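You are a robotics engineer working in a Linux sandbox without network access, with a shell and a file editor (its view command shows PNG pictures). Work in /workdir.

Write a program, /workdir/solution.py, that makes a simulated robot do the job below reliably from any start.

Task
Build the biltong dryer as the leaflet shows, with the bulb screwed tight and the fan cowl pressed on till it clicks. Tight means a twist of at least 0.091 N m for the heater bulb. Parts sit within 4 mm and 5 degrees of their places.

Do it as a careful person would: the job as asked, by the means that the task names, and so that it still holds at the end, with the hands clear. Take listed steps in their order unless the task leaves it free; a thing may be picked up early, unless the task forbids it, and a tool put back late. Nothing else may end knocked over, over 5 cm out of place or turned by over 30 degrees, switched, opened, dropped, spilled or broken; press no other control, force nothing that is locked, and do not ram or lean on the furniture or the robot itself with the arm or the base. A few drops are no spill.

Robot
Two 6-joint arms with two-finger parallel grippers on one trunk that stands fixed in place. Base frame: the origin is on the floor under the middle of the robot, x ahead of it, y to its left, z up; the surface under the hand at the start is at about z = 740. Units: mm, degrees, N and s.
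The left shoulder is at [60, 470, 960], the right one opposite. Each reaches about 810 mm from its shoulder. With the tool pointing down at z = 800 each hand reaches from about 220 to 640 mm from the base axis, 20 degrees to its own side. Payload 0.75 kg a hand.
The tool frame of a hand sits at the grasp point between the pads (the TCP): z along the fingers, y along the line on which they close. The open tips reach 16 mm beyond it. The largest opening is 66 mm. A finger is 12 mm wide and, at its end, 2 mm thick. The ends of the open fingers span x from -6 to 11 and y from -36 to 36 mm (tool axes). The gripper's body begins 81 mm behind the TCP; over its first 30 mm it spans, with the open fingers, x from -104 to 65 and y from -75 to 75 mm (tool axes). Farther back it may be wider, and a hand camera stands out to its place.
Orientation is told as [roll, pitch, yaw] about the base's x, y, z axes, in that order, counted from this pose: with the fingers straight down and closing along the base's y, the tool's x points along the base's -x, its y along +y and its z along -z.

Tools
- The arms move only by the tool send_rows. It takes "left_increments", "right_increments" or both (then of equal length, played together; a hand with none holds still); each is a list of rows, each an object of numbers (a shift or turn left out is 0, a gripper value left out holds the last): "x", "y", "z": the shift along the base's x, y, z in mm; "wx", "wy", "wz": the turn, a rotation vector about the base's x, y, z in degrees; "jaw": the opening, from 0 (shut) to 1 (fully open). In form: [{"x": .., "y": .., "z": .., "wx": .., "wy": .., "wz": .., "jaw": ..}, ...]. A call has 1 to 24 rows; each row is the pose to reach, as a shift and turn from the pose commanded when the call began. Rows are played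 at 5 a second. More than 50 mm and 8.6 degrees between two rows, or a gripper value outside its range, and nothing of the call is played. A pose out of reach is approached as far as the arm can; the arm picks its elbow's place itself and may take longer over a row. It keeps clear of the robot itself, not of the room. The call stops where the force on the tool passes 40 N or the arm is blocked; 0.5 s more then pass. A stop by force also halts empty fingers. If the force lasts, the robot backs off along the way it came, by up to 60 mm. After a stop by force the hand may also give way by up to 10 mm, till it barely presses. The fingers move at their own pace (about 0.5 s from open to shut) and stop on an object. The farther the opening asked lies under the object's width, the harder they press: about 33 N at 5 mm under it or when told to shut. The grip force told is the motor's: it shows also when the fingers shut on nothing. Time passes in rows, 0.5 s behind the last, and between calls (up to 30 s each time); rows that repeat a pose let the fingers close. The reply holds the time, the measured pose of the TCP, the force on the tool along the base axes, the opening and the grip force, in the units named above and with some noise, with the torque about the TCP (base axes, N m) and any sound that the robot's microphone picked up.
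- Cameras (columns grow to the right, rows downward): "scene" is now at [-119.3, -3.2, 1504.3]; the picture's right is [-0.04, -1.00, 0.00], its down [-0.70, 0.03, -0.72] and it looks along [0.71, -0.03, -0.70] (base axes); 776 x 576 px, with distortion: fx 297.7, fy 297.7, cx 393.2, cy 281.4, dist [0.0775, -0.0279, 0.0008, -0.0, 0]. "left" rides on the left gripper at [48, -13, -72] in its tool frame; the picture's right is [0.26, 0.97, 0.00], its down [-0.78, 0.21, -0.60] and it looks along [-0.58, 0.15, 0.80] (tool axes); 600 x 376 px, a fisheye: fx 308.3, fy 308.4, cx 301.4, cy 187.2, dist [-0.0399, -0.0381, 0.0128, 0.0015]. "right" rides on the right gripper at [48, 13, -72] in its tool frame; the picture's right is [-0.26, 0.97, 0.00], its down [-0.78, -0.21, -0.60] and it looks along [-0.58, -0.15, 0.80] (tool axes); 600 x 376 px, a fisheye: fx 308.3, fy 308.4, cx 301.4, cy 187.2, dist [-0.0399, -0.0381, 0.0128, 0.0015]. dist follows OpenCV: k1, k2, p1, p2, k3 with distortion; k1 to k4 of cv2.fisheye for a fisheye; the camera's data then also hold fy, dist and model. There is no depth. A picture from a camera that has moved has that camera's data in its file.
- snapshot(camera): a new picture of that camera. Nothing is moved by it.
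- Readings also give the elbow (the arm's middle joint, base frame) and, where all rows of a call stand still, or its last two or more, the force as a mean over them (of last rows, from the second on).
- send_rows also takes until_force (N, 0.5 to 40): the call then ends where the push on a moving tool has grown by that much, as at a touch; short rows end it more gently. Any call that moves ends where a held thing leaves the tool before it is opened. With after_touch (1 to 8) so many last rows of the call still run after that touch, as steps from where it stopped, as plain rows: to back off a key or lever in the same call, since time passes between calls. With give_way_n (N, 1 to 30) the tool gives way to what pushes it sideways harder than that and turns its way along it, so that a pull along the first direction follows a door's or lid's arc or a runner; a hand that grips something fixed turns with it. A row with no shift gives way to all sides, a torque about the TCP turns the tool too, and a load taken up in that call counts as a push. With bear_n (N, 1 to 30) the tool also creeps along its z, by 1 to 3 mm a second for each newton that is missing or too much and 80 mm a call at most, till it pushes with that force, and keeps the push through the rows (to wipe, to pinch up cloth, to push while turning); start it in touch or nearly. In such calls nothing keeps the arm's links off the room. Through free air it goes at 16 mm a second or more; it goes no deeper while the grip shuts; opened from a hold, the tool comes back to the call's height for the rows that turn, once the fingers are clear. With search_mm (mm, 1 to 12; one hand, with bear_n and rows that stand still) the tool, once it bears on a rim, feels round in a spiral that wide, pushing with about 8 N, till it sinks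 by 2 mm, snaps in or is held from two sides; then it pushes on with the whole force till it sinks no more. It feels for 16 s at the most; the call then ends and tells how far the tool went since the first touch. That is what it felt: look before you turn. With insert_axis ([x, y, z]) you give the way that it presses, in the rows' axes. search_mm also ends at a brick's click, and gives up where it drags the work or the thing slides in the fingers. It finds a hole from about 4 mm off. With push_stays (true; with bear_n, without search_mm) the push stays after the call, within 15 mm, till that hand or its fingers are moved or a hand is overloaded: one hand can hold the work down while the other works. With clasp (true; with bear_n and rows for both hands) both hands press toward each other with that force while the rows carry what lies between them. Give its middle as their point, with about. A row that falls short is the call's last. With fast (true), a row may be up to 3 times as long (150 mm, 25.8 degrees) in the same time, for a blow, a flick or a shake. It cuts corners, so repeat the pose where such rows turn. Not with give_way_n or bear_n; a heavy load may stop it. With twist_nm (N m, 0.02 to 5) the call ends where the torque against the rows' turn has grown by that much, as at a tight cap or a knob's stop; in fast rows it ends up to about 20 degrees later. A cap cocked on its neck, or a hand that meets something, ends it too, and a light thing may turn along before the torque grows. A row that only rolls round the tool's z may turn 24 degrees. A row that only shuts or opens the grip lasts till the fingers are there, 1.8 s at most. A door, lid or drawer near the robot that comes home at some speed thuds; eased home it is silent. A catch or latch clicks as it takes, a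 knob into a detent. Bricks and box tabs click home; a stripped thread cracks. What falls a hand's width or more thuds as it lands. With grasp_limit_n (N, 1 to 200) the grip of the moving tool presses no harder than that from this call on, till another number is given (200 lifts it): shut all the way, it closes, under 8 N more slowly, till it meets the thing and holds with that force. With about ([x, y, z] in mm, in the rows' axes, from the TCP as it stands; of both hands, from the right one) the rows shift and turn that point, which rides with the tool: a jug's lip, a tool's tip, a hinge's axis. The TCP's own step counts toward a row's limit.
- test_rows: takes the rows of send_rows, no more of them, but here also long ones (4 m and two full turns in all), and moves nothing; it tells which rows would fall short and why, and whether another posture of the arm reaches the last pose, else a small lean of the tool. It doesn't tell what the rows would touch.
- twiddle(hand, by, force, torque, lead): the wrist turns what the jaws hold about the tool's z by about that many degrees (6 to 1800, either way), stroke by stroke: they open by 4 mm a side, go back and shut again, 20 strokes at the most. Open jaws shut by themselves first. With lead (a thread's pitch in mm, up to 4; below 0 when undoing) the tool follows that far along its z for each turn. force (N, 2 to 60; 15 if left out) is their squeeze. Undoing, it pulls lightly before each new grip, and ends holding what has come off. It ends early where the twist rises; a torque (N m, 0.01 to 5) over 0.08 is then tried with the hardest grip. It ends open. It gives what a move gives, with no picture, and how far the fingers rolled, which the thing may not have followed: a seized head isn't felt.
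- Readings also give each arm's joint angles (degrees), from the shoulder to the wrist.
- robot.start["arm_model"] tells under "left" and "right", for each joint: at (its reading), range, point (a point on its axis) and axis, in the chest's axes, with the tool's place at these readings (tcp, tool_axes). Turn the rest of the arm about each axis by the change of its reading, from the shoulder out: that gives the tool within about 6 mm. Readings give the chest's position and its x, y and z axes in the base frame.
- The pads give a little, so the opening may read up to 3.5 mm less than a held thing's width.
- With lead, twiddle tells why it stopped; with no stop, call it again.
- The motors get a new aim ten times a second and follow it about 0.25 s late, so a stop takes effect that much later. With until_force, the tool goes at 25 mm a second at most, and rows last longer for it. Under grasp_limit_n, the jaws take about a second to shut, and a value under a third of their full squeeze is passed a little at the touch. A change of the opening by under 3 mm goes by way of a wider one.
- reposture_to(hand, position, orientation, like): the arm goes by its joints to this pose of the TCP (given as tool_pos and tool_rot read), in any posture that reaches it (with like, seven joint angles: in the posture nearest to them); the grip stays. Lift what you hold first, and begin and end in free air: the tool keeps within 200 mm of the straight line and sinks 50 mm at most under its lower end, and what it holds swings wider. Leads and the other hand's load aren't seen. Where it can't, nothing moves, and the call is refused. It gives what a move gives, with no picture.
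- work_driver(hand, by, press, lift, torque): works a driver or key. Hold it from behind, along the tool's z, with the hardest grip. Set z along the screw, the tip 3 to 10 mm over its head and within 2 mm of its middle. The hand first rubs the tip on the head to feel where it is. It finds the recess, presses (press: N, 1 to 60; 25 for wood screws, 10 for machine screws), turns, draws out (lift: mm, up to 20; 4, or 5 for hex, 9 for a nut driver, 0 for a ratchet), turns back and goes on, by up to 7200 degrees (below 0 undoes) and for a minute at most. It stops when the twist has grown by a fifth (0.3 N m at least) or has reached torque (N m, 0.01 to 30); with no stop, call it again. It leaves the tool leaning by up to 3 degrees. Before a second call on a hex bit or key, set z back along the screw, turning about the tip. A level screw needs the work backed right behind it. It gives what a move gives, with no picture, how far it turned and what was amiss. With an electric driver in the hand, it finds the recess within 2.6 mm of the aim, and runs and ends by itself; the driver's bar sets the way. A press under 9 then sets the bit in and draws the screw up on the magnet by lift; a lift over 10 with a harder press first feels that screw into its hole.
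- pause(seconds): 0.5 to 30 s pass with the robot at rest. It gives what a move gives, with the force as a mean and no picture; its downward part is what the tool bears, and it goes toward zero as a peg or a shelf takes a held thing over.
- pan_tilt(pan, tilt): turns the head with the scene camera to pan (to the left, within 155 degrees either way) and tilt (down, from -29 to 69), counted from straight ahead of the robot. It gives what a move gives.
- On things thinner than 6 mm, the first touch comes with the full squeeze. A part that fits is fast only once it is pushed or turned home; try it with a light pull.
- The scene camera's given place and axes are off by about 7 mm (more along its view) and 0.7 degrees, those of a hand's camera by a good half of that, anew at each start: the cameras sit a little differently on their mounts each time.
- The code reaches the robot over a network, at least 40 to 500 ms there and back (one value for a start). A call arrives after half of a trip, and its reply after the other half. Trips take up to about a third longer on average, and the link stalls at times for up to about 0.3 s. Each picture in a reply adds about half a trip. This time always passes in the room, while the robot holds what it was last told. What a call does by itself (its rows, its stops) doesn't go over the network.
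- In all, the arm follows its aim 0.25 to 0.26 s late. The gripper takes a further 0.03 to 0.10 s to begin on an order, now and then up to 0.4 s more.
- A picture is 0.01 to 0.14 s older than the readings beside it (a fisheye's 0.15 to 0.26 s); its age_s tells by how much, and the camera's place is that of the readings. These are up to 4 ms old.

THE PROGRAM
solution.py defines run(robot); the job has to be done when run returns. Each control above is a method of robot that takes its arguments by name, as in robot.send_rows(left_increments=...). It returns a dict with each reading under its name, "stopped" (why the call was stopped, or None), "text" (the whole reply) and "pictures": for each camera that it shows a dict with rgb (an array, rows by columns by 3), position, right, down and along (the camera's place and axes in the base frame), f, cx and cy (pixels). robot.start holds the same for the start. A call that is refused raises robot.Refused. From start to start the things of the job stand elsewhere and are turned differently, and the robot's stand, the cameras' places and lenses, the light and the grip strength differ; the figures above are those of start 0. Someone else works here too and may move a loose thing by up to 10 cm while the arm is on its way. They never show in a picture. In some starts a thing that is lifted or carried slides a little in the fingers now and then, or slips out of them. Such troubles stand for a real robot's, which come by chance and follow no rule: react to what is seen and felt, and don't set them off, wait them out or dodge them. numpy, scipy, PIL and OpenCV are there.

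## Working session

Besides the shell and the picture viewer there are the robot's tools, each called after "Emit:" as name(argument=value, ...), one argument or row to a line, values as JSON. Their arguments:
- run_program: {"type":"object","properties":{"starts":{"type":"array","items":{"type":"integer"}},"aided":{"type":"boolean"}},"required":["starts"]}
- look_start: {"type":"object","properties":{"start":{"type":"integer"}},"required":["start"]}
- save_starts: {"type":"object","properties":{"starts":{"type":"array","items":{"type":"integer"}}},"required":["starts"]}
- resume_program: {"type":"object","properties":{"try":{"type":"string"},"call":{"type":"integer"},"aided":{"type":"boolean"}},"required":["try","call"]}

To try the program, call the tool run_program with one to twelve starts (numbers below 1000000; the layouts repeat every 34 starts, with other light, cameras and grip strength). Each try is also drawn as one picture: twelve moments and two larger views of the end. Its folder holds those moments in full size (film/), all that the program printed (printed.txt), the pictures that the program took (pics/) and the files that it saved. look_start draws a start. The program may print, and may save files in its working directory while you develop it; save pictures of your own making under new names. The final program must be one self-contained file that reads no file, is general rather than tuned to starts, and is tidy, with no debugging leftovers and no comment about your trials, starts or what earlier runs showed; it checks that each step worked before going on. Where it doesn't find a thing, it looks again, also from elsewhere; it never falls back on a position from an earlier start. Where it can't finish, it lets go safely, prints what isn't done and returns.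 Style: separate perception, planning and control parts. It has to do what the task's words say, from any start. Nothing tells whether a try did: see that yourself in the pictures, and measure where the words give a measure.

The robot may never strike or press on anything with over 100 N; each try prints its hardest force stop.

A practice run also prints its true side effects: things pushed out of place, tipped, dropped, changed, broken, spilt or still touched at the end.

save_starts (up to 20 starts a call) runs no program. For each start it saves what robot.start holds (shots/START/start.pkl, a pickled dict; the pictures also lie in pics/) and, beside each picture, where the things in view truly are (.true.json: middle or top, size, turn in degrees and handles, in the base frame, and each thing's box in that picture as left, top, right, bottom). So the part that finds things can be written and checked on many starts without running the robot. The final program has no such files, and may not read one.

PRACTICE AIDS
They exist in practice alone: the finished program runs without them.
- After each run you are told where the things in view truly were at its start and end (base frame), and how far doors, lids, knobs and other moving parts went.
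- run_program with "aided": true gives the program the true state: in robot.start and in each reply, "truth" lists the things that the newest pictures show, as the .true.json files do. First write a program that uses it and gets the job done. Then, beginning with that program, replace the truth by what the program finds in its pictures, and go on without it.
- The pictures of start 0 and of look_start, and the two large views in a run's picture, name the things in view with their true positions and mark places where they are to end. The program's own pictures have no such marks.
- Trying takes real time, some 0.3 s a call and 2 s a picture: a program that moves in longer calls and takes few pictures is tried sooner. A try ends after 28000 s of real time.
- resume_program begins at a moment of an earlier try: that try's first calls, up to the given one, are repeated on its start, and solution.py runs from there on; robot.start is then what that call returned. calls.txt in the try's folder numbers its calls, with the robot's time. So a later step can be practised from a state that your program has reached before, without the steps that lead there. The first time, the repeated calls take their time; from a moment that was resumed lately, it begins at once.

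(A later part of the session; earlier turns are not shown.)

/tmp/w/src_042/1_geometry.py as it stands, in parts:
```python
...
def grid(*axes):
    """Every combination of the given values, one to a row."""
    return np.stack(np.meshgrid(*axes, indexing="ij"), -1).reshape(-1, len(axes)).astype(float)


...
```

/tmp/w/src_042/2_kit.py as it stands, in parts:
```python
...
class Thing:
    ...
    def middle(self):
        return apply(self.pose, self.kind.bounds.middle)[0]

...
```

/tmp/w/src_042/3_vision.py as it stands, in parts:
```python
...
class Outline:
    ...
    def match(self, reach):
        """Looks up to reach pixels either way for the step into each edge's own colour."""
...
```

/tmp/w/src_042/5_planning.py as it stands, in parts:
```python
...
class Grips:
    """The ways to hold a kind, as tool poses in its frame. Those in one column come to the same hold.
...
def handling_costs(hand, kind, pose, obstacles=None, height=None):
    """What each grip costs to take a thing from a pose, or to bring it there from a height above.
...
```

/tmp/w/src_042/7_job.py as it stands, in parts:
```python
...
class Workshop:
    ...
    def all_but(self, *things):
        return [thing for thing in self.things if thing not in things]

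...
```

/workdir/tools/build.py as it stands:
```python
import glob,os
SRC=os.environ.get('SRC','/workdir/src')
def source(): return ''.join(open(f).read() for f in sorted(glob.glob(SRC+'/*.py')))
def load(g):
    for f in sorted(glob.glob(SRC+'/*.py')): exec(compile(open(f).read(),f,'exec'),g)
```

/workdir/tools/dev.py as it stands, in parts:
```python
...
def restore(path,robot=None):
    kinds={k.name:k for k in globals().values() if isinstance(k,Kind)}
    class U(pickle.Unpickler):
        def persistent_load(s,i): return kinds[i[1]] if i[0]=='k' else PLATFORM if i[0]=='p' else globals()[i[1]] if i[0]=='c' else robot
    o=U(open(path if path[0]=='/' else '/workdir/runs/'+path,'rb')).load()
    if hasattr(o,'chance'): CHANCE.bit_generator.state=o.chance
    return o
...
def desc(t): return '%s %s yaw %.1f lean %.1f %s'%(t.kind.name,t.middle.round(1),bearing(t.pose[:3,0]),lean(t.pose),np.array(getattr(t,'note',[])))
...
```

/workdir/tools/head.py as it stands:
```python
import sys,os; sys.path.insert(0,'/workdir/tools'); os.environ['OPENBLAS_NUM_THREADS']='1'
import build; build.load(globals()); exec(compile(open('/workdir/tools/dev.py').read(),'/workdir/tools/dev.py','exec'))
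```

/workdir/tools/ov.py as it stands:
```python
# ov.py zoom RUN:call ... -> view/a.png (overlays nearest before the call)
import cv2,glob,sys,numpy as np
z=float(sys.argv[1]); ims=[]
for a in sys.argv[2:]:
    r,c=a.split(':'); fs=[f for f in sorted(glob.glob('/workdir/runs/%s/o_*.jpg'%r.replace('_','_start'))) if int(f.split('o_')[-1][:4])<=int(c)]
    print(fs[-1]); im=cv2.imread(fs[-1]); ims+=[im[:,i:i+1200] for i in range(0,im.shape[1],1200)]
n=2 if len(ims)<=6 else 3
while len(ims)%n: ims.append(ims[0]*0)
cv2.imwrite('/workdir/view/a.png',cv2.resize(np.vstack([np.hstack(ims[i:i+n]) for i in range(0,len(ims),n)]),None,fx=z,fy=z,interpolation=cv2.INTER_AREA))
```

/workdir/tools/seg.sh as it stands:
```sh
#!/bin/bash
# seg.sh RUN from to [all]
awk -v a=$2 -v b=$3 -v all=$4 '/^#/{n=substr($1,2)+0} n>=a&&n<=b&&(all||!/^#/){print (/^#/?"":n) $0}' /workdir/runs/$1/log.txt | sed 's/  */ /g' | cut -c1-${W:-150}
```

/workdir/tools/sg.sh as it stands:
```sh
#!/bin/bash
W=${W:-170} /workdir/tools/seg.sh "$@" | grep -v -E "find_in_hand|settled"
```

```bash
cd /workdir; cat > tools/grips.py <<'E'
import sys,re,glob
rows=[]
for f in sorted(glob.glob('/workdir/runs/%s*/log.txt'%sys.argv[1])):
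    L=open(f).read().split('\n')
    for i,l in enumerate(L):
        if l.startswith('TAKE '+sys.argv[2]):
            seq=[];ref=None;st=None
            for m in L[i+1:i+60]:
                if m.startswith('TAKE'): break
                if m.startswith('  refine') and not ref: ref=m.split('(')[-1][:-1].split()
                if m.startswith('  settled') and not st: st=m; k=len(seq)
                g=re.search(r'#(\d+) send .*?\[(.*?)\] F .* gap ([\d.]+)(.*)',m)
                if g: seq.append((int(g[1]),float(g[2].split(',')[2]),float(g[3]),g[4]))
            if st and len(seq)>k+1: rows.append((seq[k-1][2],int(l.split()[-3]),'%s %d %s open %.0f z %.1f rise %.1f gap %.1f -> %.1f refz %s setz %s %s'%(f.split('/')[3][9:],seq[k][0],' '.join(l.split()[-5:]),seq[k-1][2],seq[k-1][1],seq[k][1]-seq[k-1][1],seq[k][2],seq[k+1][2],ref[2],st.replace('[',' ').split()[3],'FAIL' if seq[k][2]<3 or seq[k+1][2]<3 else '')))
for r in sorted(rows,key=lambda r:(round(r[0]/10),r[1])): print(r[2])
E
python tools/grips.py 042 rod
```

```text
49 65 left tilt 0 roll 0 open 23 z 781.2 rise 0.1 gap 8.5 -> 8.5 refz 1.7 setz -0.8 
50 579 left tilt 0 roll 0 open 24 z 757.2 rise 0.4 gap 8.9 -> 8.9 refz 1.6 setz 1.6 
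50 702 left tilt 0 roll 0 open 24 z 758.5 rise 0.3 gap 8.7 -> 8.7 refz 1.2 setz 1.1 
36 79 left tilt 7 roll 0 open 24 z 761.6 rise 0.0 gap 8.7 -> 8.7 refz 1.1 setz -0.1 
46 677 right tilt 7 roll 0 open 24 z 761.3 rise 0.2 gap 8.5 -> 8.5 refz 1.8 setz -0.9 
47 61 left tilt 7 roll 0 open 24 z 759.3 rise -0.1 gap 8.5 -> 8.5 refz 1.5 setz 0.8 
49 611 left tilt 7 roll 0 open 23 z 764.4 rise 3.4 gap 0.0 -> 23.1 refz 0.8 setz -1.6 FAIL
51 939 left tilt 7 roll 0 open 24 z 945.8 rise 0.1 gap 8.6 -> 8.6 refz 1.2 setz -0.9 
53 613 left tilt 7 roll 0 open 24 z 762.3 rise 0.1 gap 8.4 -> 8.4 refz 1.2 setz -0.2 
53 639 left tilt 7 roll 0 open 24 z 762.6 rise -0.2 gap 8.4 -> 8.4 refz 1.3 setz -0.9 
55 601 left tilt 7 roll 0 open 23 z 761.0 rise 0.2 gap 8.7 -> 8.7 refz 0.7 setz -0.5 
36 853 left tilt 14 roll 0 open 23 z 758.9 rise 0.4 gap 8.7 -> 8.7 refz 0.9 setz -0.5 
47 711 left tilt 14 roll 0 open 23 z 761.4 rise 0.0 gap 8.0 -> 8.0 refz 0.9 setz 0.5 
50 626 left tilt 14 roll 0 open 23 z 761.0 rise 0.2 gap 8.6 -> 8.6 refz 1.3 setz 0.3 
52 77 left tilt 14 roll 0 open 23 z 772.9 rise 0.1 gap 8.7 -> 8.7 refz 1.7 setz -0.7 
52 675 left tilt 14 roll 0 open 24 z 763.7 rise 0.0 gap 8.3 -> 8.3 refz 1.3 setz -0.1 
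53 64 left tilt 14 roll 0 open 24 z 758.3 rise 0.3 gap 8.4 -> 8.3 refz 1.2 setz 1.4 
54 261 right tilt 14 roll 0 open 24 z 776.6 rise 0.0 gap 8.6 -> 8.6 refz 1.9 setz -0.1 
56 572 left tilt 15 roll -13 open 24 z 766.7 rise 3.4 gap 0.0 -> 23.0 refz 1.6 setz -1.7 FAIL
56 619 left tilt 15 roll 13 open 23 z 764.7 rise 0.1 gap 8.8 -> 8.8 refz 1 setz -1. 
47 768 left tilt 16 roll -6 open 24 z 761.9 rise 0.2 gap 9.0 -> 9.0 refz 1.3 setz 0.6 
50 606 right tilt 16 roll 6 open 24 z 755.9 rise -0.4 gap 8.7 -> 8.7 refz 1.4 setz 0.2 
48 586 right tilt 22 roll 0 open 23 z 763.2 rise 0.0 gap 8.3 -> 8.3 refz 2.2 setz -1. 
49 657 left tilt 22 roll 0 open 24 z 755.8 rise -0.1 gap 8.8 -> 8.8 refz 1.3 setz 1.2 
52 703 left tilt 22 roll 0 open 24 z 758.5 rise 0.1 gap 8.5 -> 8.5 refz 0.8 setz 0.3 
51 850 left tilt 23 roll -6 open 24 z 763.0 rise 0.5 gap 8.7 -> 8.7 refz 1.3 setz -0. 
47 741 left tilt 29 roll 0 open 23 z 761.0 rise 0.0 gap 8.5 -> 8.5 refz 0.9 setz 0.5 
49 629 right tilt 29 roll 0 open 24 z 755.7 rise 0.0 gap 8.5 -> 8.5 refz 1.4 setz -0.7 
49 684 right tilt 29 roll 0 open 23 z 758.9 rise 0.6 gap 8.5 -> 8.5 refz 1.1 setz 0. 
52 344 left tilt 29 roll 0 open 24 z 764.0 rise 0.0 gap 8.3 -> 8.3 refz 1.3 setz -0.3 
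54 672 right tilt 29 roll 0 open 23 z 760.4 rise 0.1 gap 8.5 -> 8.5 refz 1.4 setz -0.5 
55 336 left tilt 29 roll 0 open 24 z 760.4 rise 0.7 gap 8.1 -> 8.1 refz 1.7 setz -0.8 
54 751 left tilt 36 roll -20 open 24 z 761.4 rise -0.3 gap 8.7 -> 8.7 refz 1.3 setz -0.7 
36 149 right tilt 37 roll 0 open 24 z 769.0 rise -0.1 gap 8.4 -> 8.4 refz 2.1 setz 0.1 
51 900 right tilt 37 roll 0 open 24 z 759.6 rise 0.0 gap 8.9 -> 8.9 refz 2.4 setz 0.5 
52 729 right tilt 37 roll 0 open 24 z 763.3 rise -0.2 gap 8.9 -> 8.9 refz 1.8 setz -0.5 
54 700 right tilt 37 roll 0 open 24 z 754.7 rise 0.1 gap 8.8 -> 8.8 refz 1.9 setz 1.6 
55 650 right tilt 37 roll 0 open 23 z 758.0 rise 0.1 gap 8.8 -> 8.8 refz 0.9 setz 1.4 
55 722 right tilt 37 roll 0 open 23 z 756.1 rise 0.1 gap 8.8 -> 8.8 refz 1.9 setz -0.2 
46 706 right tilt 38 roll -6 open 23 z 761.6 rise -0.1 gap 8.5 -> 8.5 refz 2.6 setz -1.6 
48 640 right tilt 38 roll 6 open 23 z 762.7 rise 0.0 gap 8.6 -> 8.6 refz 2.7 setz -1.5 
50 680 right tilt 39 roll -13 open 24 z 757.4 rise 0.1 gap 8.4 -> 8.4 refz 2.1 setz -3. 
47 404 left tilt 42 roll 20 open 23 z 764.7 rise 0.4 gap 8.2 -> 8.1 refz -1.6 setz -0.1 
36 878 right tilt 45 roll 0 open 23 z 771.7 rise 0.0 gap 9.1 -> 9.1 refz -0.7 setz 0.5 
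36 907 right tilt 45 roll 0 open 24 z 769.6 rise -0.6 gap 8.8 -> 8.8 refz 1.8 setz -0.5 
48 612 right tilt 45 roll -6 open 23 z 762.0 rise 0.1 gap 8.5 -> 8.6 refz 2.7 setz 0.3 
51 875 right tilt 45 roll 0 open 24 z 761.2 rise -0.4 gap 8.5 -> 8.5 refz 2.5 setz -0.3 
56 593 right tilt 45 roll 0 open 24 z 761.5 rise 0.1 gap 8.5 -> 8.4 refz 4.2 setz -0.3 
56 652 left tilt 48 roll 20 open 23 z 765.4 rise -0.5 gap 8.8 -> 8.8 refz 1 setz -2.6 
53 663 right tilt 37 roll 0 open 42 z 757.6 rise 1.5 gap 8.8 -> 8.4 refz 0.2 setz 0.1 
47 361 left tilt 45 roll 0 open 42 z 763.6 rise 7.1 gap 0.1 -> 23.1 refz 0.7 setz -0.5 FAIL
47 382 left tilt 45 roll 0 open 42 z 765.8 rise 4.4 gap 0.0 -> 23.2 refz 0.2 setz -1.3 FAIL
55 628 right tilt 45 roll 0 open 42 z 758.5 rise 3.1 gap 8.3 -> 0.1 refz 1.4 setz 0. FAIL
55 679 right tilt 45 roll 0 open 42 z 761.0 rise 4.3 gap 8.6 -> 0.0 refz 2 setz -0.3 FAIL
55 700 right tilt 52 roll 0 open 42 z 759.1 rise 4.1 gap 9.2 -> 0.1 refz 0.7 setz -0.3 FAIL
54 729 left tilt 45 roll 0 open 66 z 757.8 rise 7.2 gap 0.0 -> 22.8 refz 0.2 setz 0.4 FAIL
46 742 right tilt 46 roll -11 open 66 z 764.9 rise 2.1 gap 0.0 -> 22.9 refz -1.8 setz -8.7 FAIL
```

```bash
cd /workdir; cat tools/dry.py | head -40; ls runs/042_start46/ck*; cat > /tmp/w/t1.py <<'E'
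import os; os.environ['STDOUT']='1'
exec(open('/workdir/tools/head.py').read())
import glob
b=restore(sorted(glob.glob('/workdir/runs/042_start46/ck*'),key=lambda s:int(s.split('ck')[-1][:-4]))[1]); shop=b.shop
for t in shop.things: print(desc(t))
rod=max(shop.all(ROD),key=lambda t:t.middle[0])
for r in (21,24,28,31,35,40):
    GRIPS[ROD]=Grips(ROD,30,grid([0],[-r,r]),*[(9.5, x, 0, -1, [0], 60, (x / 25) ** 2) for x in (-50,-40, -20, 0, 20, 40,50)])
    print(r,[handling_costs(h,ROD,rod.pose,shop.all_but(rod)).min(0).reshape(7,-1).min(1) for h in HANDS])
E
python /tmp/w/t1.py
```

```text
# kinematic dry run from survey checkpoints: python tools/dry.py [-v] [-sSEED] starts...
import os,sys,glob,time; os.environ['STDOUT']='1'
exec(open('/workdir/tools/head.py').read())
V='-v' in sys.argv; SEED=([int(a[2:]) for a in sys.argv if a.startswith('-s')]+[0])[0]; rng=np.random.default_rng(SEED)
Arm.push=0.0; Arm.in_command=True
class R:
    n=0
    class Refused(Exception): pass
    def __getattr__(s,n): return lambda **k: dict(stopped=None,text='click')
def put(a,j,noise=0):
    a.reading=j-a.calibration.offsets+rng.normal(0,noise,6)
    if a.load: a.load.pose=a.tool@a.hold
def follow(a,path,speed=170,gap=None,push=0.0):
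    assert np.isfinite(path[-1]).all(); put(a,path[-1],.15); a.push=push
    if gap is not None: a.gap=gap
Arm.follow=follow
Arm.settle=lambda a,goal,offset=np.eye(4),tolerance=None: put(a,joints_for(a.hand,goal@inv(offset)),.05)
def sg(a,g): a.gap=min(g,WIDEST_GAP)
Arm.set_gap=sg
def grip(a,t,w): a.gap=w-1; a.origin=t.pose; a.load,a.hold,a.held_gap=t,inv(a.tool)@t.pose,a.gap
Arm.grip=grip; Arm.play=lambda a,*x,**k: dict(stopped='twist_nm' in k,text='click')
Arm.press=lambda a,*x: setattr(a,'heard_click',True)
Eyes.take=lambda s,c: None
find_in_hand=lambda *a: None; refine=lambda *a,**k: True; fit=lambda *a,**k: []; relate=lambda *a,**k:(np.eye(4),1,1)
Builder.bulb_height=lambda s,a,b: 31
Builder.check=lambda s,arm,part,place: (setattr(part,'pose',s.base.pose@place),s.adopt(part))
Builder.span=lambda *a: np.zeros(2)
Workshop.find_again=lambda *a: None; Workshop.look_for=lambda *a: None
Arm.heard_click=False; Builder.stand_is_shifted=False; Builder.base_is_set=True; Builder.bulb_is_tight=False
EV=[]
for e in ENTRIES.values(): e.play=12
_b=Workshop.fetch
def fetch(s,t,g):
    tr=sys._getframe(1).f_locals['transfer']
    EV.append('%s%s%.0f'%(t.kind.name.split()[-1][:4] if t.kind is not MESH else 'mesh',tr.grip.hand[0].upper() if sys._getframe(1).f_code.co_name=='add' else '>',tr.cost))
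    if V: print(EV[-1],desc(t),'tilt %d'%lean(tr.grip.pose),tr.goal[:3,3].round())
    return _b(s,t,g)
Workshop.fetch=fetch
_sl=Workshop.slide
def slide(s,t,r):
runs/042_start46/ck159.pkl
runs/042_start46/ck200.pkl
runs/042_start46/ck283.pkl
runs/042_start46/ck349.pkl
runs/042_start46/ck396.pkl
runs/042_start46/ck41.pkl
runs/042_start46/ck422.pkl
runs/042_start46/ck454.pkl
runs/042_start46/ck484.pkl
runs/042_start46/ck514.pkl
runs/042_start46/ck548.pkl
runs/042_start46/ck579.pkl
runs/042_start46/ck610.pkl
runs/042_start46/ck639.pkl
runs/042_start46/ck670.pkl
runs/042_start46/ck697.pkl
runs/042_start46/ck728.pkl
runs/042_start46/ck801.pkl
runs/042_start46/ck830.pkl
runs/042_start46/ck862.pkl
platform [-112.     0.   767.5] yaw 0.0 lean 0.0 []
base [385.4  44.4 764. ] yaw 82.9 lean 0.1 [0.67 0.88]
lid [470.8 440.6 753.7] yaw 14.8 lean 0.3 [0.7  0.93]
post stand [ 568.8 -327.7  756. ] yaw 87.7 lean 0.1 [0.74 0.56]
post [ 565.  -417.6  845. ] yaw 87.7 lean 0.1 []
post [ 567.4 -357.6  844.9] yaw 87.7 lean 0.1 []
post [ 569.8 -297.7  844.9] yaw 87.7 lean 0.1 []
post [ 572.2 -237.7  844.8] yaw 87.7 lean 0.1 []
leaflet [ 935.1 -354.2  851.9] yaw -87.4 lean 1.2 [0.53 0.59]
panel rack [601.4 221.6 763.9] yaw -63.9 lean 0.0 [0.79 0.8 ]
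mesh panel [547.6 195.2 836. ] yaw -63.9 lean 0.0 []
mesh panel [583.5 212.8 836. ] yaw -63.9 lean 0.0 []
notched pane [619.4 230.4 836. ] yaw -63.9 lean 0.0 []
notched pane [655.3 248.  836. ] yaw -63.9 lean 0.0 []
tray [ 452.4 -252.8  750.6] yaw -90.1 lean 0.0 [0.8  0.83]
cowl [390.9 239.8 753.8] yaw 74.7 lean 0.1 [0.87 0.77]
dish [ 333.8 -321.4  750.3] yaw 5.6 lean 0.8 [0.72 0.76]
dish [348.8 561.8 748.5] yaw 44.9 lean 1.1 [0.67 0.81]
shield [ 482.9 -500.8  773. ] yaw 0.5 lean 0.1 [0.79 0.96]
fan [ 331.3 -448.3  751.4] yaw -28.6 lean 0.3 [0.65 0.86]
bulb [ 657.4 -240.8  765.9] yaw -0.7 lean 0.1 [0.64 0.92]
rod [ 336.3 -140.9  744.5] yaw -80.1 lean 0.5 [0.87 0.99]
rod [ 689.2 -144.7  743.7] yaw -66.9 lean 0.1 [0.88 0.98]
rod [606.  -79.6 743.8] yaw 77.1 lean 0.1 [0.82 0.96]
21 [array([inf, inf, inf, inf, inf, inf, inf]), array([inf, inf, inf, inf, inf, inf, inf])]
24 [array([inf, inf, inf, inf, inf, inf, inf]), array([inf, inf, inf, inf, inf, inf, inf])]
28 [array([inf, inf, inf, inf, inf, inf, inf]), array([inf, inf, inf, inf, inf, inf, inf])]
31 [array([inf, inf, inf, inf, inf, inf, inf]), array([inf, inf, inf, inf, inf, inf, inf])]
35 [array([inf, inf, inf, inf, inf, inf, inf]), array([inf, inf, inf, inf, inf, inf, inf])]
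40 [array([inf, inf, inf, inf, inf, inf, inf]), array([  inf,   inf,   inf,   inf, 18.99,   inf,   inf])]
```

```bash
cd /workdir; export W=130; echo 50 shield; tools/sg.sh 042_start50 245 275; echo 55 shield;  tools/sg.sh 042_start55 278 300; echo 50 pane; tools/sg.sh 042_start50 500 510 all; echo 52 pane; tools/sg.sh 042_start52 612 640; echo 51 fan; tools/sg.sh 042_start51 995 1012 all; echo 56 fan; tools/sg.sh 042_start56 725 775;
```

```text
50 shield
251 relate shiel:0.23(150)/0.21(94) base:0.50(6)/0.94(120) (-1.9 -1.3 1.5 -0.1 0.1 0.1) (-2 -0.4 5 0.1 -0.7 -0.2)
251 relate shiel:0.23(150)/0.20(93) base:0.44(5)/0.92(121) (-0.5 -0.3 0.8 -0.1 0 0.1) (0.4 -0.1 -1 0.1 0.1 -0.1)
251 SIGHT [13.9 -2.8 43. -0.3 -2.4 0.4]
262 relate shiel:0.22(150)/0.11(87) base:0.84(33)/0.92(119) (-0.6 -1 0.9 0 0 0.1) (-0.8 -0.1 2.1 0 -0.4 -0.1)
262TROUBLE the shield can't be made out in the hand
268 relate shiel:0.25(150)/0.33(35) base:0.00(0)/0.93(161) (-3.1 0.4 -1 0 0 0) (-0.2 0.1 0.3 0 -0.3 0)
268 SIGHT [ 1.7 1.5 81.7 -0.3 -0.9 0. ]
271 relate shiel:0.23(150)/0.25(84) base:0.89(43)/0.90(147) (-0.8 -1.4 1.7 0.1 0 -0.1) (-0.4 0.1 1.5 0.1 0.5 -0.2)
271 SIGHT [ 3. -3.2 9.8 -0.3 0.5 -0.2]
273 CARRIED [-0.5 0.5 -4.6 -0. 0.2 0.1] dq [ 0. 0.4 0. 0.4 -0. -0.6]
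273INSERTED [-2.5 2.1 -4.6 0.1 0.2 0.2]
55 shield
281 refine shiel:0.61(88) (3.1 5.4 1.5 0.3 0.2 -0.1)
290 relate shiel:0.41(74)/0.42(80) base:0.86(31)/0.96(101) (0.1 -0.7 0.4 0 0 -0.1) (0.6 0.1 -2.5 -0.1 4.5 0.1)
290 relate shiel:0.38(74)/0.45(82) base:0.88(30)/0.95(101) (-0.1 0.1 0.2 0 0.1 0) (-0.2 0.1 1 0 1.9 -0.1)
290 SIGHT [ 1.3 -5.3 74.3 -6.7 -0.2 0. ]
293 relate shiel:0.19(150)/0.24(75) base:0.33(2)/0.95(81) (-0.2 0 -0.2 0 0 0) (0.8 0.1 -1.7 -0.1 0.3 0.2)
293TROUBLE the shield can't be made out in the hand
300 relate shiel:0.22(74)/0.56(82) base:0.80(16)/0.92(125) (-1.1 0.6 -2.9 0 0 0.1) (1.7 0.1 -4 -0.1 -3.1 0.2)
300 relate shiel:0.21(74)/0.56(82) base:0.81(17)/0.89(128) (-0.1 0.1 -0.2 0 0 0) (0.2 0.1 0 0 0.2 0.1)
300 SIGHT [-2. -4.5 70.5 3.8 0.3 -0. ]
50 pane
#500 send l 3 cpu0.0 t1162.0 [645.8, 511.2, 931.2] F [-1.2, 2.9, 11.1] gap 18.6 
#501 send l 3 cpu0.0 t1163.4 [645.5, 511.1, 931.3] F [-5.2, 1.8, 10.0] gap 18.2 
#502 send l 3 cpu0.0 t1164.7 [646.6, 511.1, 931.2] F [1.9, 2.4, 10.9] gap 18.5 
#503 send l 3 cpu0.0 t1165.9 [646.0, 511.0, 931.4] F [12.5, 3.8, 14.3] gap 18.7 
#504 send l 3 cpu0.0 t1167.3 [645.2, 510.6, 931.3] F [-0.6, 0.8, 10.9] gap 18.4 
#505 send l 3 cpu0.0 t1168.5 [645.8, 510.5, 931.2] F [10.1, 3.1, 13.3] gap 18.4 
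#506 send l 3 cpu0.0 t1169.8 [645.9, 510.5, 931.2] F [2.9, 1.6, 11.8] gap 18.4 
#507 send l 3 cpu0.0 t1171.0 [645.8, 510.4, 931.2] F [-10.9, 0.9, 8.5] gap 18.4 
#508 send l 2 cpu0.0 t1172.0 [646.8, 510.6, 934.5] F [-5.9, 0.4, 9.9] gap 0.0 
#509 send l 2 cpu0.0 t1173.2 [647.8, 510.8, 937.2] F [-5.9, 1.4, 10.6] gap 17.4 
509TROUBLE the fingers missed the notched pane
#510 send l 2 cpu0.0 t1174.2 [648.4, 510.7, 939.5] F [-13.2, -2.2, -4.9] gap 17.9 
52 pane
615 relate notch:0.49(90)/0.56(58) base:0.93(50)/0.83(43) post:0.00(0)/0.30(6) post:0.20(1)/0.54(75) post:0.58(55)/0.62(70) post:0
615CHECK notched pane [ 1. -0.5 0.3 0.1 -0.1 0.1]
615CHECKPOINT 615 notched pane
615TAKE notched pane [658.8 491. 836.1] yaw -82.0 lean 0.0 [] left tilt 14 roll -14
620 refine notch:0.04(91) (-5.4 3.8 0 0 -0.1 -0.8)
620TROUBLE the notched pane isn't where it was
630REFOUND panel rack [624.2 484.5 764. ] yaw -80.7 lean 0.0 [0.7 0.75]
638REFOUND notched pane [682.1 494. 834. ] yaw -80.8 lean 0.0 [0.7 0.88]
638CHECK notched pane [327.3 322.3 -20.1 -0.1 0.1 -84.1]
638TAKE notched pane [682.1 494. 834. ] yaw -80.8 lean 0.0 [0.7 0.88] left tilt 21 roll 20
51 fan
#995 send l 3 cpu0.7 t2263.8 [356.1, 121.0, 970.7] F [-4.5, 8.5, -7.5] gap 49.3 
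995INSERTED [ 0.3 -0.4 0.8 0.2 -0.1 0.2]
#996 send l 2 cpu0.0 t2265.1 [356.2, 120.9, 971.0] F [0.0, -0.8, -0.6] gap 49.0 
#997 send l 2 cpu0.0 t2266.4 [356.2, 120.8, 971.1] F [-1.8, 0.3, -0.5] gap 56.6 
#998 send l 11 cpu0.0 t2269.4 [347.5, 119.6, 1007.8] F [0.4, 1.4, -3.6] gap 56.6 
#999 send l 2 cpu0.0 t2270.7 [347.9, 119.9, 1008.0] F [2.4, -2.6, 1.3] gap 66.2 
#1000 snapshot cpu0.0 {'camera': 'left'}
#1001 snapshot cpu0.0 {'camera': 'right'}
1001 relate lid:0.97(233)/0.80(130) base:0.00(0)/0.69(9) post:0.00(0)/0.00(0) post:0.00(0)/0.29(3) post:0.00(0)/0.30(26) post:0.00
1001CHECK lid [0.6 0.2 0.8 0.1 0.1 0.2]
1001CHECKPOINT 1001 lid
1001TAKE fan [229.4 65.1 750.8] yaw -22.4 lean 0.1 [0.56 0.74] left tilt 0 roll 0
#1002 send r 21 cpu0.5 t2277.3 [295.1, -432.9, 1075.1] F [1.6, -0.6, 0.9] gap 65.5 
#1003 send l 2 cpu0.0 t2278.8 [347.5, 120.0, 1007.9] F [-3.1, 3.0, -3.8] gap 52.0 
#1004 send l 22 cpu3.9 t2287.9 [227.0, 67.4, 804.2] F [-0.7, 2.2, -2.8] gap 52.0 
#1005 snapshot cpu0.0 {'camera': 'left'}
1005 refine fan:0.76(150) (0.9 0.9 0.1 -0.2 -0.3 0.3)
#1006 send l 11 cpu0.1 t2291.6 [226.1, 68.4, 769.8] F [-2.0, 5.4, -3.3] gap 52.0 
#1007 send l 2 cpu0.0 t2293.0 [226.2, 68.2, 770.1] F [-2.2, 5.3, 0.7] gap 38.7 
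#1008 send l 10 cpu0.0 t2295.8 [226.9, 66.6, 801.5] F [0.5, -3.6, -1.3] gap 38.7 
1008TROUBLE the left arm finds no free way
1008TROUBLE the left arm finds no free way
#1009 send l 13 cpu11.1 t2310.3 [285.7, 9.5, 1042.0] F [-6.1, 14.2, -7.2] gap 38.7 
#1010 send l 12 cpu0.0 t2313.6 [358.7, 123.0, 1005.9] F [3.0, -2.6, -0.7] gap 38.7 
#1011 send r 21 cpu0.4 t2319.1 [366.0, -69.9, 1030.4] F [0.4, -0.5, -1.2] gap 65.5 
#1012 snapshot cpu0.0 {'camera': 'right'}
56 fan
728 relate fan:0.68(150)/0.81(102) lid:0.95(149)/0.94(150) (-0.3 0.4 -0.1 0.1 -0.4 0) (0.3 0.6 -2.2 0.6 0.8 0.4)
728 SIGHT [-2.7 0.1 35.1 -0.1 0.4 -1. ]
731 relate fan:0.66(150)/0.73(104) lid:0.90(184)/0.83(133) (-0.5 0.6 -0.2 0.2 -0.5 0) (0.1 -0.2 0.4 0.3 1.4 0.1)
731 SIGHT [ -3.5 -3.9 23.4 -10.1 11.4 -0.2]
732 CARRIED [ 4.4 3. 19.3 -10.2 9.7 -0.1] dq [ 0. -0.1 -0.4 -0.1 0.1 0.1]
734 relate fan:0.67(150)/0.66(104) lid:0.88(162)/0.76(123) (-0.8 0.5 -0.1 0.2 -0.5 0.1) (0.2 0.1 -0.2 0.1 0.6 0)
734 SIGHT [ 4. 3. 19.2 -10.2 10.2 -0.3]
737 relate fan:0.66(150)/0.70(103) lid:0.89(164)/0.80(122) (-0.7 0.4 -0.2 0.2 -0.4 0.1) (0.1 0 0.1 0.2 0.3 0)
737 SIGHT [ 5.3 2.8 18.7 -10.5 9.8 -0.3]
740 relate fan:0.66(150)/0.65(106) lid:0.83(167)/0.84(122) (-0.7 0.3 0 0.2 -0.5 0.1) (0.1 0 0.1 0 -0.1 0.1)
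740 SIGHT [ 5.3 3.3 18.4 -9.9 9.6 -0.6]
743 relate fan:0.68(150)/0.72(104) lid:0.91(144)/0.93(142) (-0.7 0.9 -0.3 0.2 -0.3 0) (0.1 -0.1 -0.2 -0.1 -0.3 0.1)
743 SIGHT [ 5.5 3.5 33.8 -9.9 9.4 -0.5]
747 relate fan:0.62(150)/0.68(100) lid:0.69(163)/0.79(127) (0.6 0.5 0.4 0 -0.4 -0.1) (-0.4 0.1 -0.4 -0.1 -2.2 -0.4)
747 SIGHT [ 4.7 3.6 24.1 9.7 -12. 0. ]
748 CARRIED [-2.9 -0.7 10.8 10.7 -9.5 -0. ] dq [ 0.2 0.3 0.1 -0.2 0.1 0.6]
750 relate fan:0.60(102)/0.46(83) lid:0.53(165)/0.80(130) (0.3 0.4 0.7 0 -0.4 -0.1) (1.4 0 0 0 -4.4 0.2)
750 relate fan:0.59(101)/0.44(84) lid:0.54(168)/0.80(129) (0 0.2 0.2 0 0 -0.1) (0.1 0 0 0 -0.2 0.1)
750 SIGHT [ 0.1 0.4 9.7 10.9 -14.1 -0.3]
751 CARRIED [ 0.2 -0.2 0.8 0. 0. 0.1] dq [-0. 0.1 -0.4 -0.1 0.4 0.1]
751INSERTED [-0.7 -0.9 1.3 0.2 0.5 0.2]
757 relate fan:0.35(106)/0.44(96) lid:0.80(160)/0.90(135) (0.3 0.3 0.3 -0.1 -0.5 0) (0.6 1.7 4.6 3.3 -4.2 2.8)
757 relate fan:0.30(106)/0.51(95) lid:0.80(158)/0.90(135) (0.1 0 -0.1 0 -0.1 0) (-0.2 -0.1 -0.1 1.7 -0.8 -0.1)
757CHECK fan [ 1.4 1.3 4.8 4.7 -5.6 2.4]
757TROUBLE the fan doesn't sit in its place
769REFOUND fan [395.3 115.7 958.7] yaw 90.5 lean 2.2 [0.7 0.84]
769CHECK fan [-0.2 0.6 1.4 2.5 0.7 1.9]
769TAKE cowl [267.9 181.2 753.9] yaw 22.9 lean 0.2 [0.66 0.94] left tilt 7 roll 0
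772 refine cowl:0.97(150) (0.2 1.2 -0.4 -0.2 0 0)
```

```bash
cd /workdir; python tools/ov.py .4 042_50:262 042_55:293 042_56:757 042_48:440
```

```text
/workdir/runs/042_start50/o_0262_relate.jpg
/workdir/runs/042_start55/o_0293_relate.jpg
/workdir/runs/042_start56/o_0756_relate.jpg
/workdir/runs/042_start48/o_0439_relate.jpg
```

View /workdir/view/a.png

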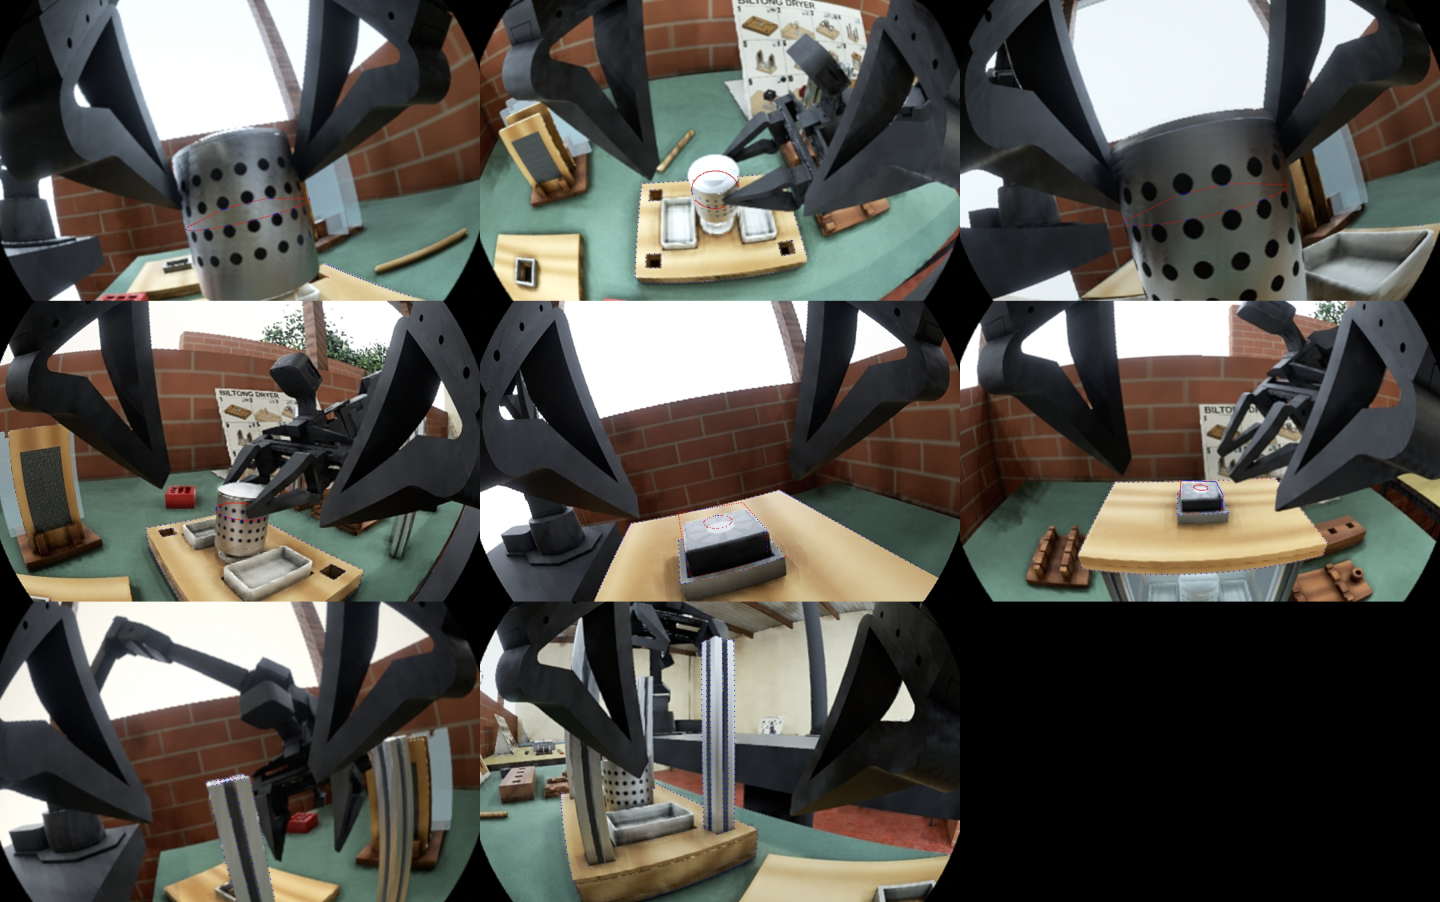

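```bash
cd /workdir; export W=130; tools/seg.sh 042_start50 490 535 | grep -v find_in; python - <<'E'
import re,glob,collections,numpy as np
D=collections.defaultdict(list)
for f in glob.glob('/workdir/runs/042*/log.txt'):
    L=open(f).read().split('\n')
    for a,b in zip(L,L[1:]):
        if a.startswith('  relate') and b.startswith(('  SIGHT','CHECK')):
            m=re.match(r'  relate (\w+) ?:([\d.]+)\((\d+)\)/([\d.]+)\((\d+)\)',a); q=(float(m[2])*(int(m[3])+4)+float(m[4])*(int(m[5])+4))/(int(m[3])+int(m[5])+4)
            D[b.split()[0],m[1]].append(q)
        if a.startswith('  refine'):
            m=re.match(r'  refine (\w+) ?:([\d.]+)',a); D['refine',m[1]].append(float(m[2]))
for k,v in sorted(D.items()): print(k,len(v),np.sort(v)[:7].round(2),np.median(v).round(2))
E
python tools/ov.py .5 042_50:497
```

```text
493 relate notch:0.52(104)/0.84(39) base:0.93(55)/0.81(33) post:0.68(70)/0.58(15) post:0.32(15)/0.73(59) post:0.77(111)/0.53(129) 
493CHECK notched pane [-0.5 -0.9 0.9 -0.2 0.1 -0. ]
493CHECKPOINT 493 notched pane
493TAKE notched pane [642.8 509.4 836.1] yaw -80.3 lean 0.1 [] left tilt 15 roll -14
497 refine notch:0.73(88) (1.7 -0.1 -0.1 0.1 0 0.3)
507 settled [ -2.5 -3.4 -23.4 -0.4 3. -0.4]
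509TROUBLE the fingers missed the notched pane
521REFOUND panel rack [585.8 498.8 764. ] yaw -80.1 lean 0.1 [0.7 0.81]
528REFOUND notched pane [644.9 508.6 836. ] yaw -79.9 lean 0.2 [0.7 0.88]
528CHECK notched pane [-336.6 152.1 -16.2 0.2 0.3 15.6]
528TAKE notched pane [644.9 508.6 836. ] yaw -79.9 lean 0.2 [0.7 0.88] left tilt 20 roll 14
531 refine notch:0.86(76) (-0.7 0.9 -0.3 0.1 0.3 -0.2)
535 settled [ 1.1 -0.5 1.7 -0.2 -0. -0.2]
('CHECK', 'bulb') 12 [0.75 0.76 0.84 0.85 0.85 0.86 0.87] 0.87
('CHECK', 'cowl') 12 [0.73 0.74 0.82 0.82 0.84 0.85 0.85] 0.85
('CHECK', 'dish') 24 [0.46 0.52 0.6  0.63 0.64 0.64 0.65] 0.69
('CHECK', 'fan') 12 [0.41 0.52 0.52 0.61 0.65 0.67 0.67] 0.67
('CHECK', 'lid') 12 [0.77 0.9  0.9  0.91 0.92 0.92 0.93] 0.92
('CHECK', 'mesh') 24 [0.62 0.65 0.66 0.67 0.68 0.69 0.7 ] 0.8
('CHECK', 'notch') 24 [0.3  0.36 0.42 0.44 0.45 0.46 0.48] 0.54
('CHECK', 'post') 48 [0.49 0.56 0.6  0.62 0.64 0.65 0.66] 0.74
('CHECK', 'rod') 36 [0.81 0.81 0.84 0.85 0.88 0.88 0.89] 0.94
('CHECK', 'shiel') 12 [0.48 0.59 0.6  0.61 0.64 0.65 0.7 ] 0.68
('SIGHT', 'bulb') 24 [0.61 0.68 0.7  0.72 0.73 0.73 0.74] 0.8
('SIGHT', 'cowl') 36 [0.67 0.71 0.72 0.76 0.81 0.81 0.82] 0.87
('SIGHT', 'dish') 93 [0.4  0.41 0.45 0.45 0.46 0.47 0.47] 0.62
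('SIGHT', 'fan') 42 [0.53 0.55 0.6  0.6  0.61 0.63 0.64] 0.74
('SIGHT', 'lid') 48 [0.71 0.72 0.72 0.73 0.73 0.73 0.74] 0.77
('SIGHT', 'mesh') 72 [0.74 0.75 0.77 0.78 0.78 0.78 0.79] 0.86
('SIGHT', 'notch') 80 [0.31 0.34 0.34 0.36 0.36 0.36 0.37] 0.52
('SIGHT', 'post') 214 [0.29 0.47 0.48 0.49 0.49 0.49 0.5 ] 0.66
('SIGHT', 'rod') 108 [0.55 0.57 0.57 0.6  0.65 0.65 0.72] 0.87
('SIGHT', 'shiel') 28 [0.22 0.24 0.27 0.4  0.42 0.43 0.48] 0.62
('refine', 'base') 212 [0.01 0.42 0.45 0.51 0.53 0.59 0.76] 0.88
('refine', 'bulb') 114 [0.7  0.71 0.72 0.74 0.76 0.77 0.78] 0.87
('refine', 'cowl') 29 [0.03 0.69 0.81 0.88 0.94 0.96 0.96] 0.97
('refine', 'dish') 35 [0.32 0.46 0.48 0.53 0.54 0.56 0.58] 0.72
('refine', 'fan') 14 [0.59 0.65 0.68 0.69 0.69 0.75 0.75] 0.76
('refine', 'lid') 16 [0.92 0.94 0.95 0.95 0.95 0.95 0.96] 0.96
('refine', 'mesh') 24 [0.61 0.67 0.68 0.68 0.71 0.72 0.72] 0.76
('refine', 'notch') 26 [0.04 0.46 0.58 0.59 0.59 0.61 0.62] 0.67
('refine', 'post') 66 [0.45 0.5  0.52 0.53 0.54 0.54 0.55] 0.67
('refine', 'rod') 70 [0.   0.82 0.84 0.86 0.89 0.91 0.92] 0.97
('refine', 'shiel') 12 [0.4  0.61 0.67 0.93 0.94 0.95 0.97] 0.96
/workdir/runs/042_start50/o_0497_refine.jpg
```

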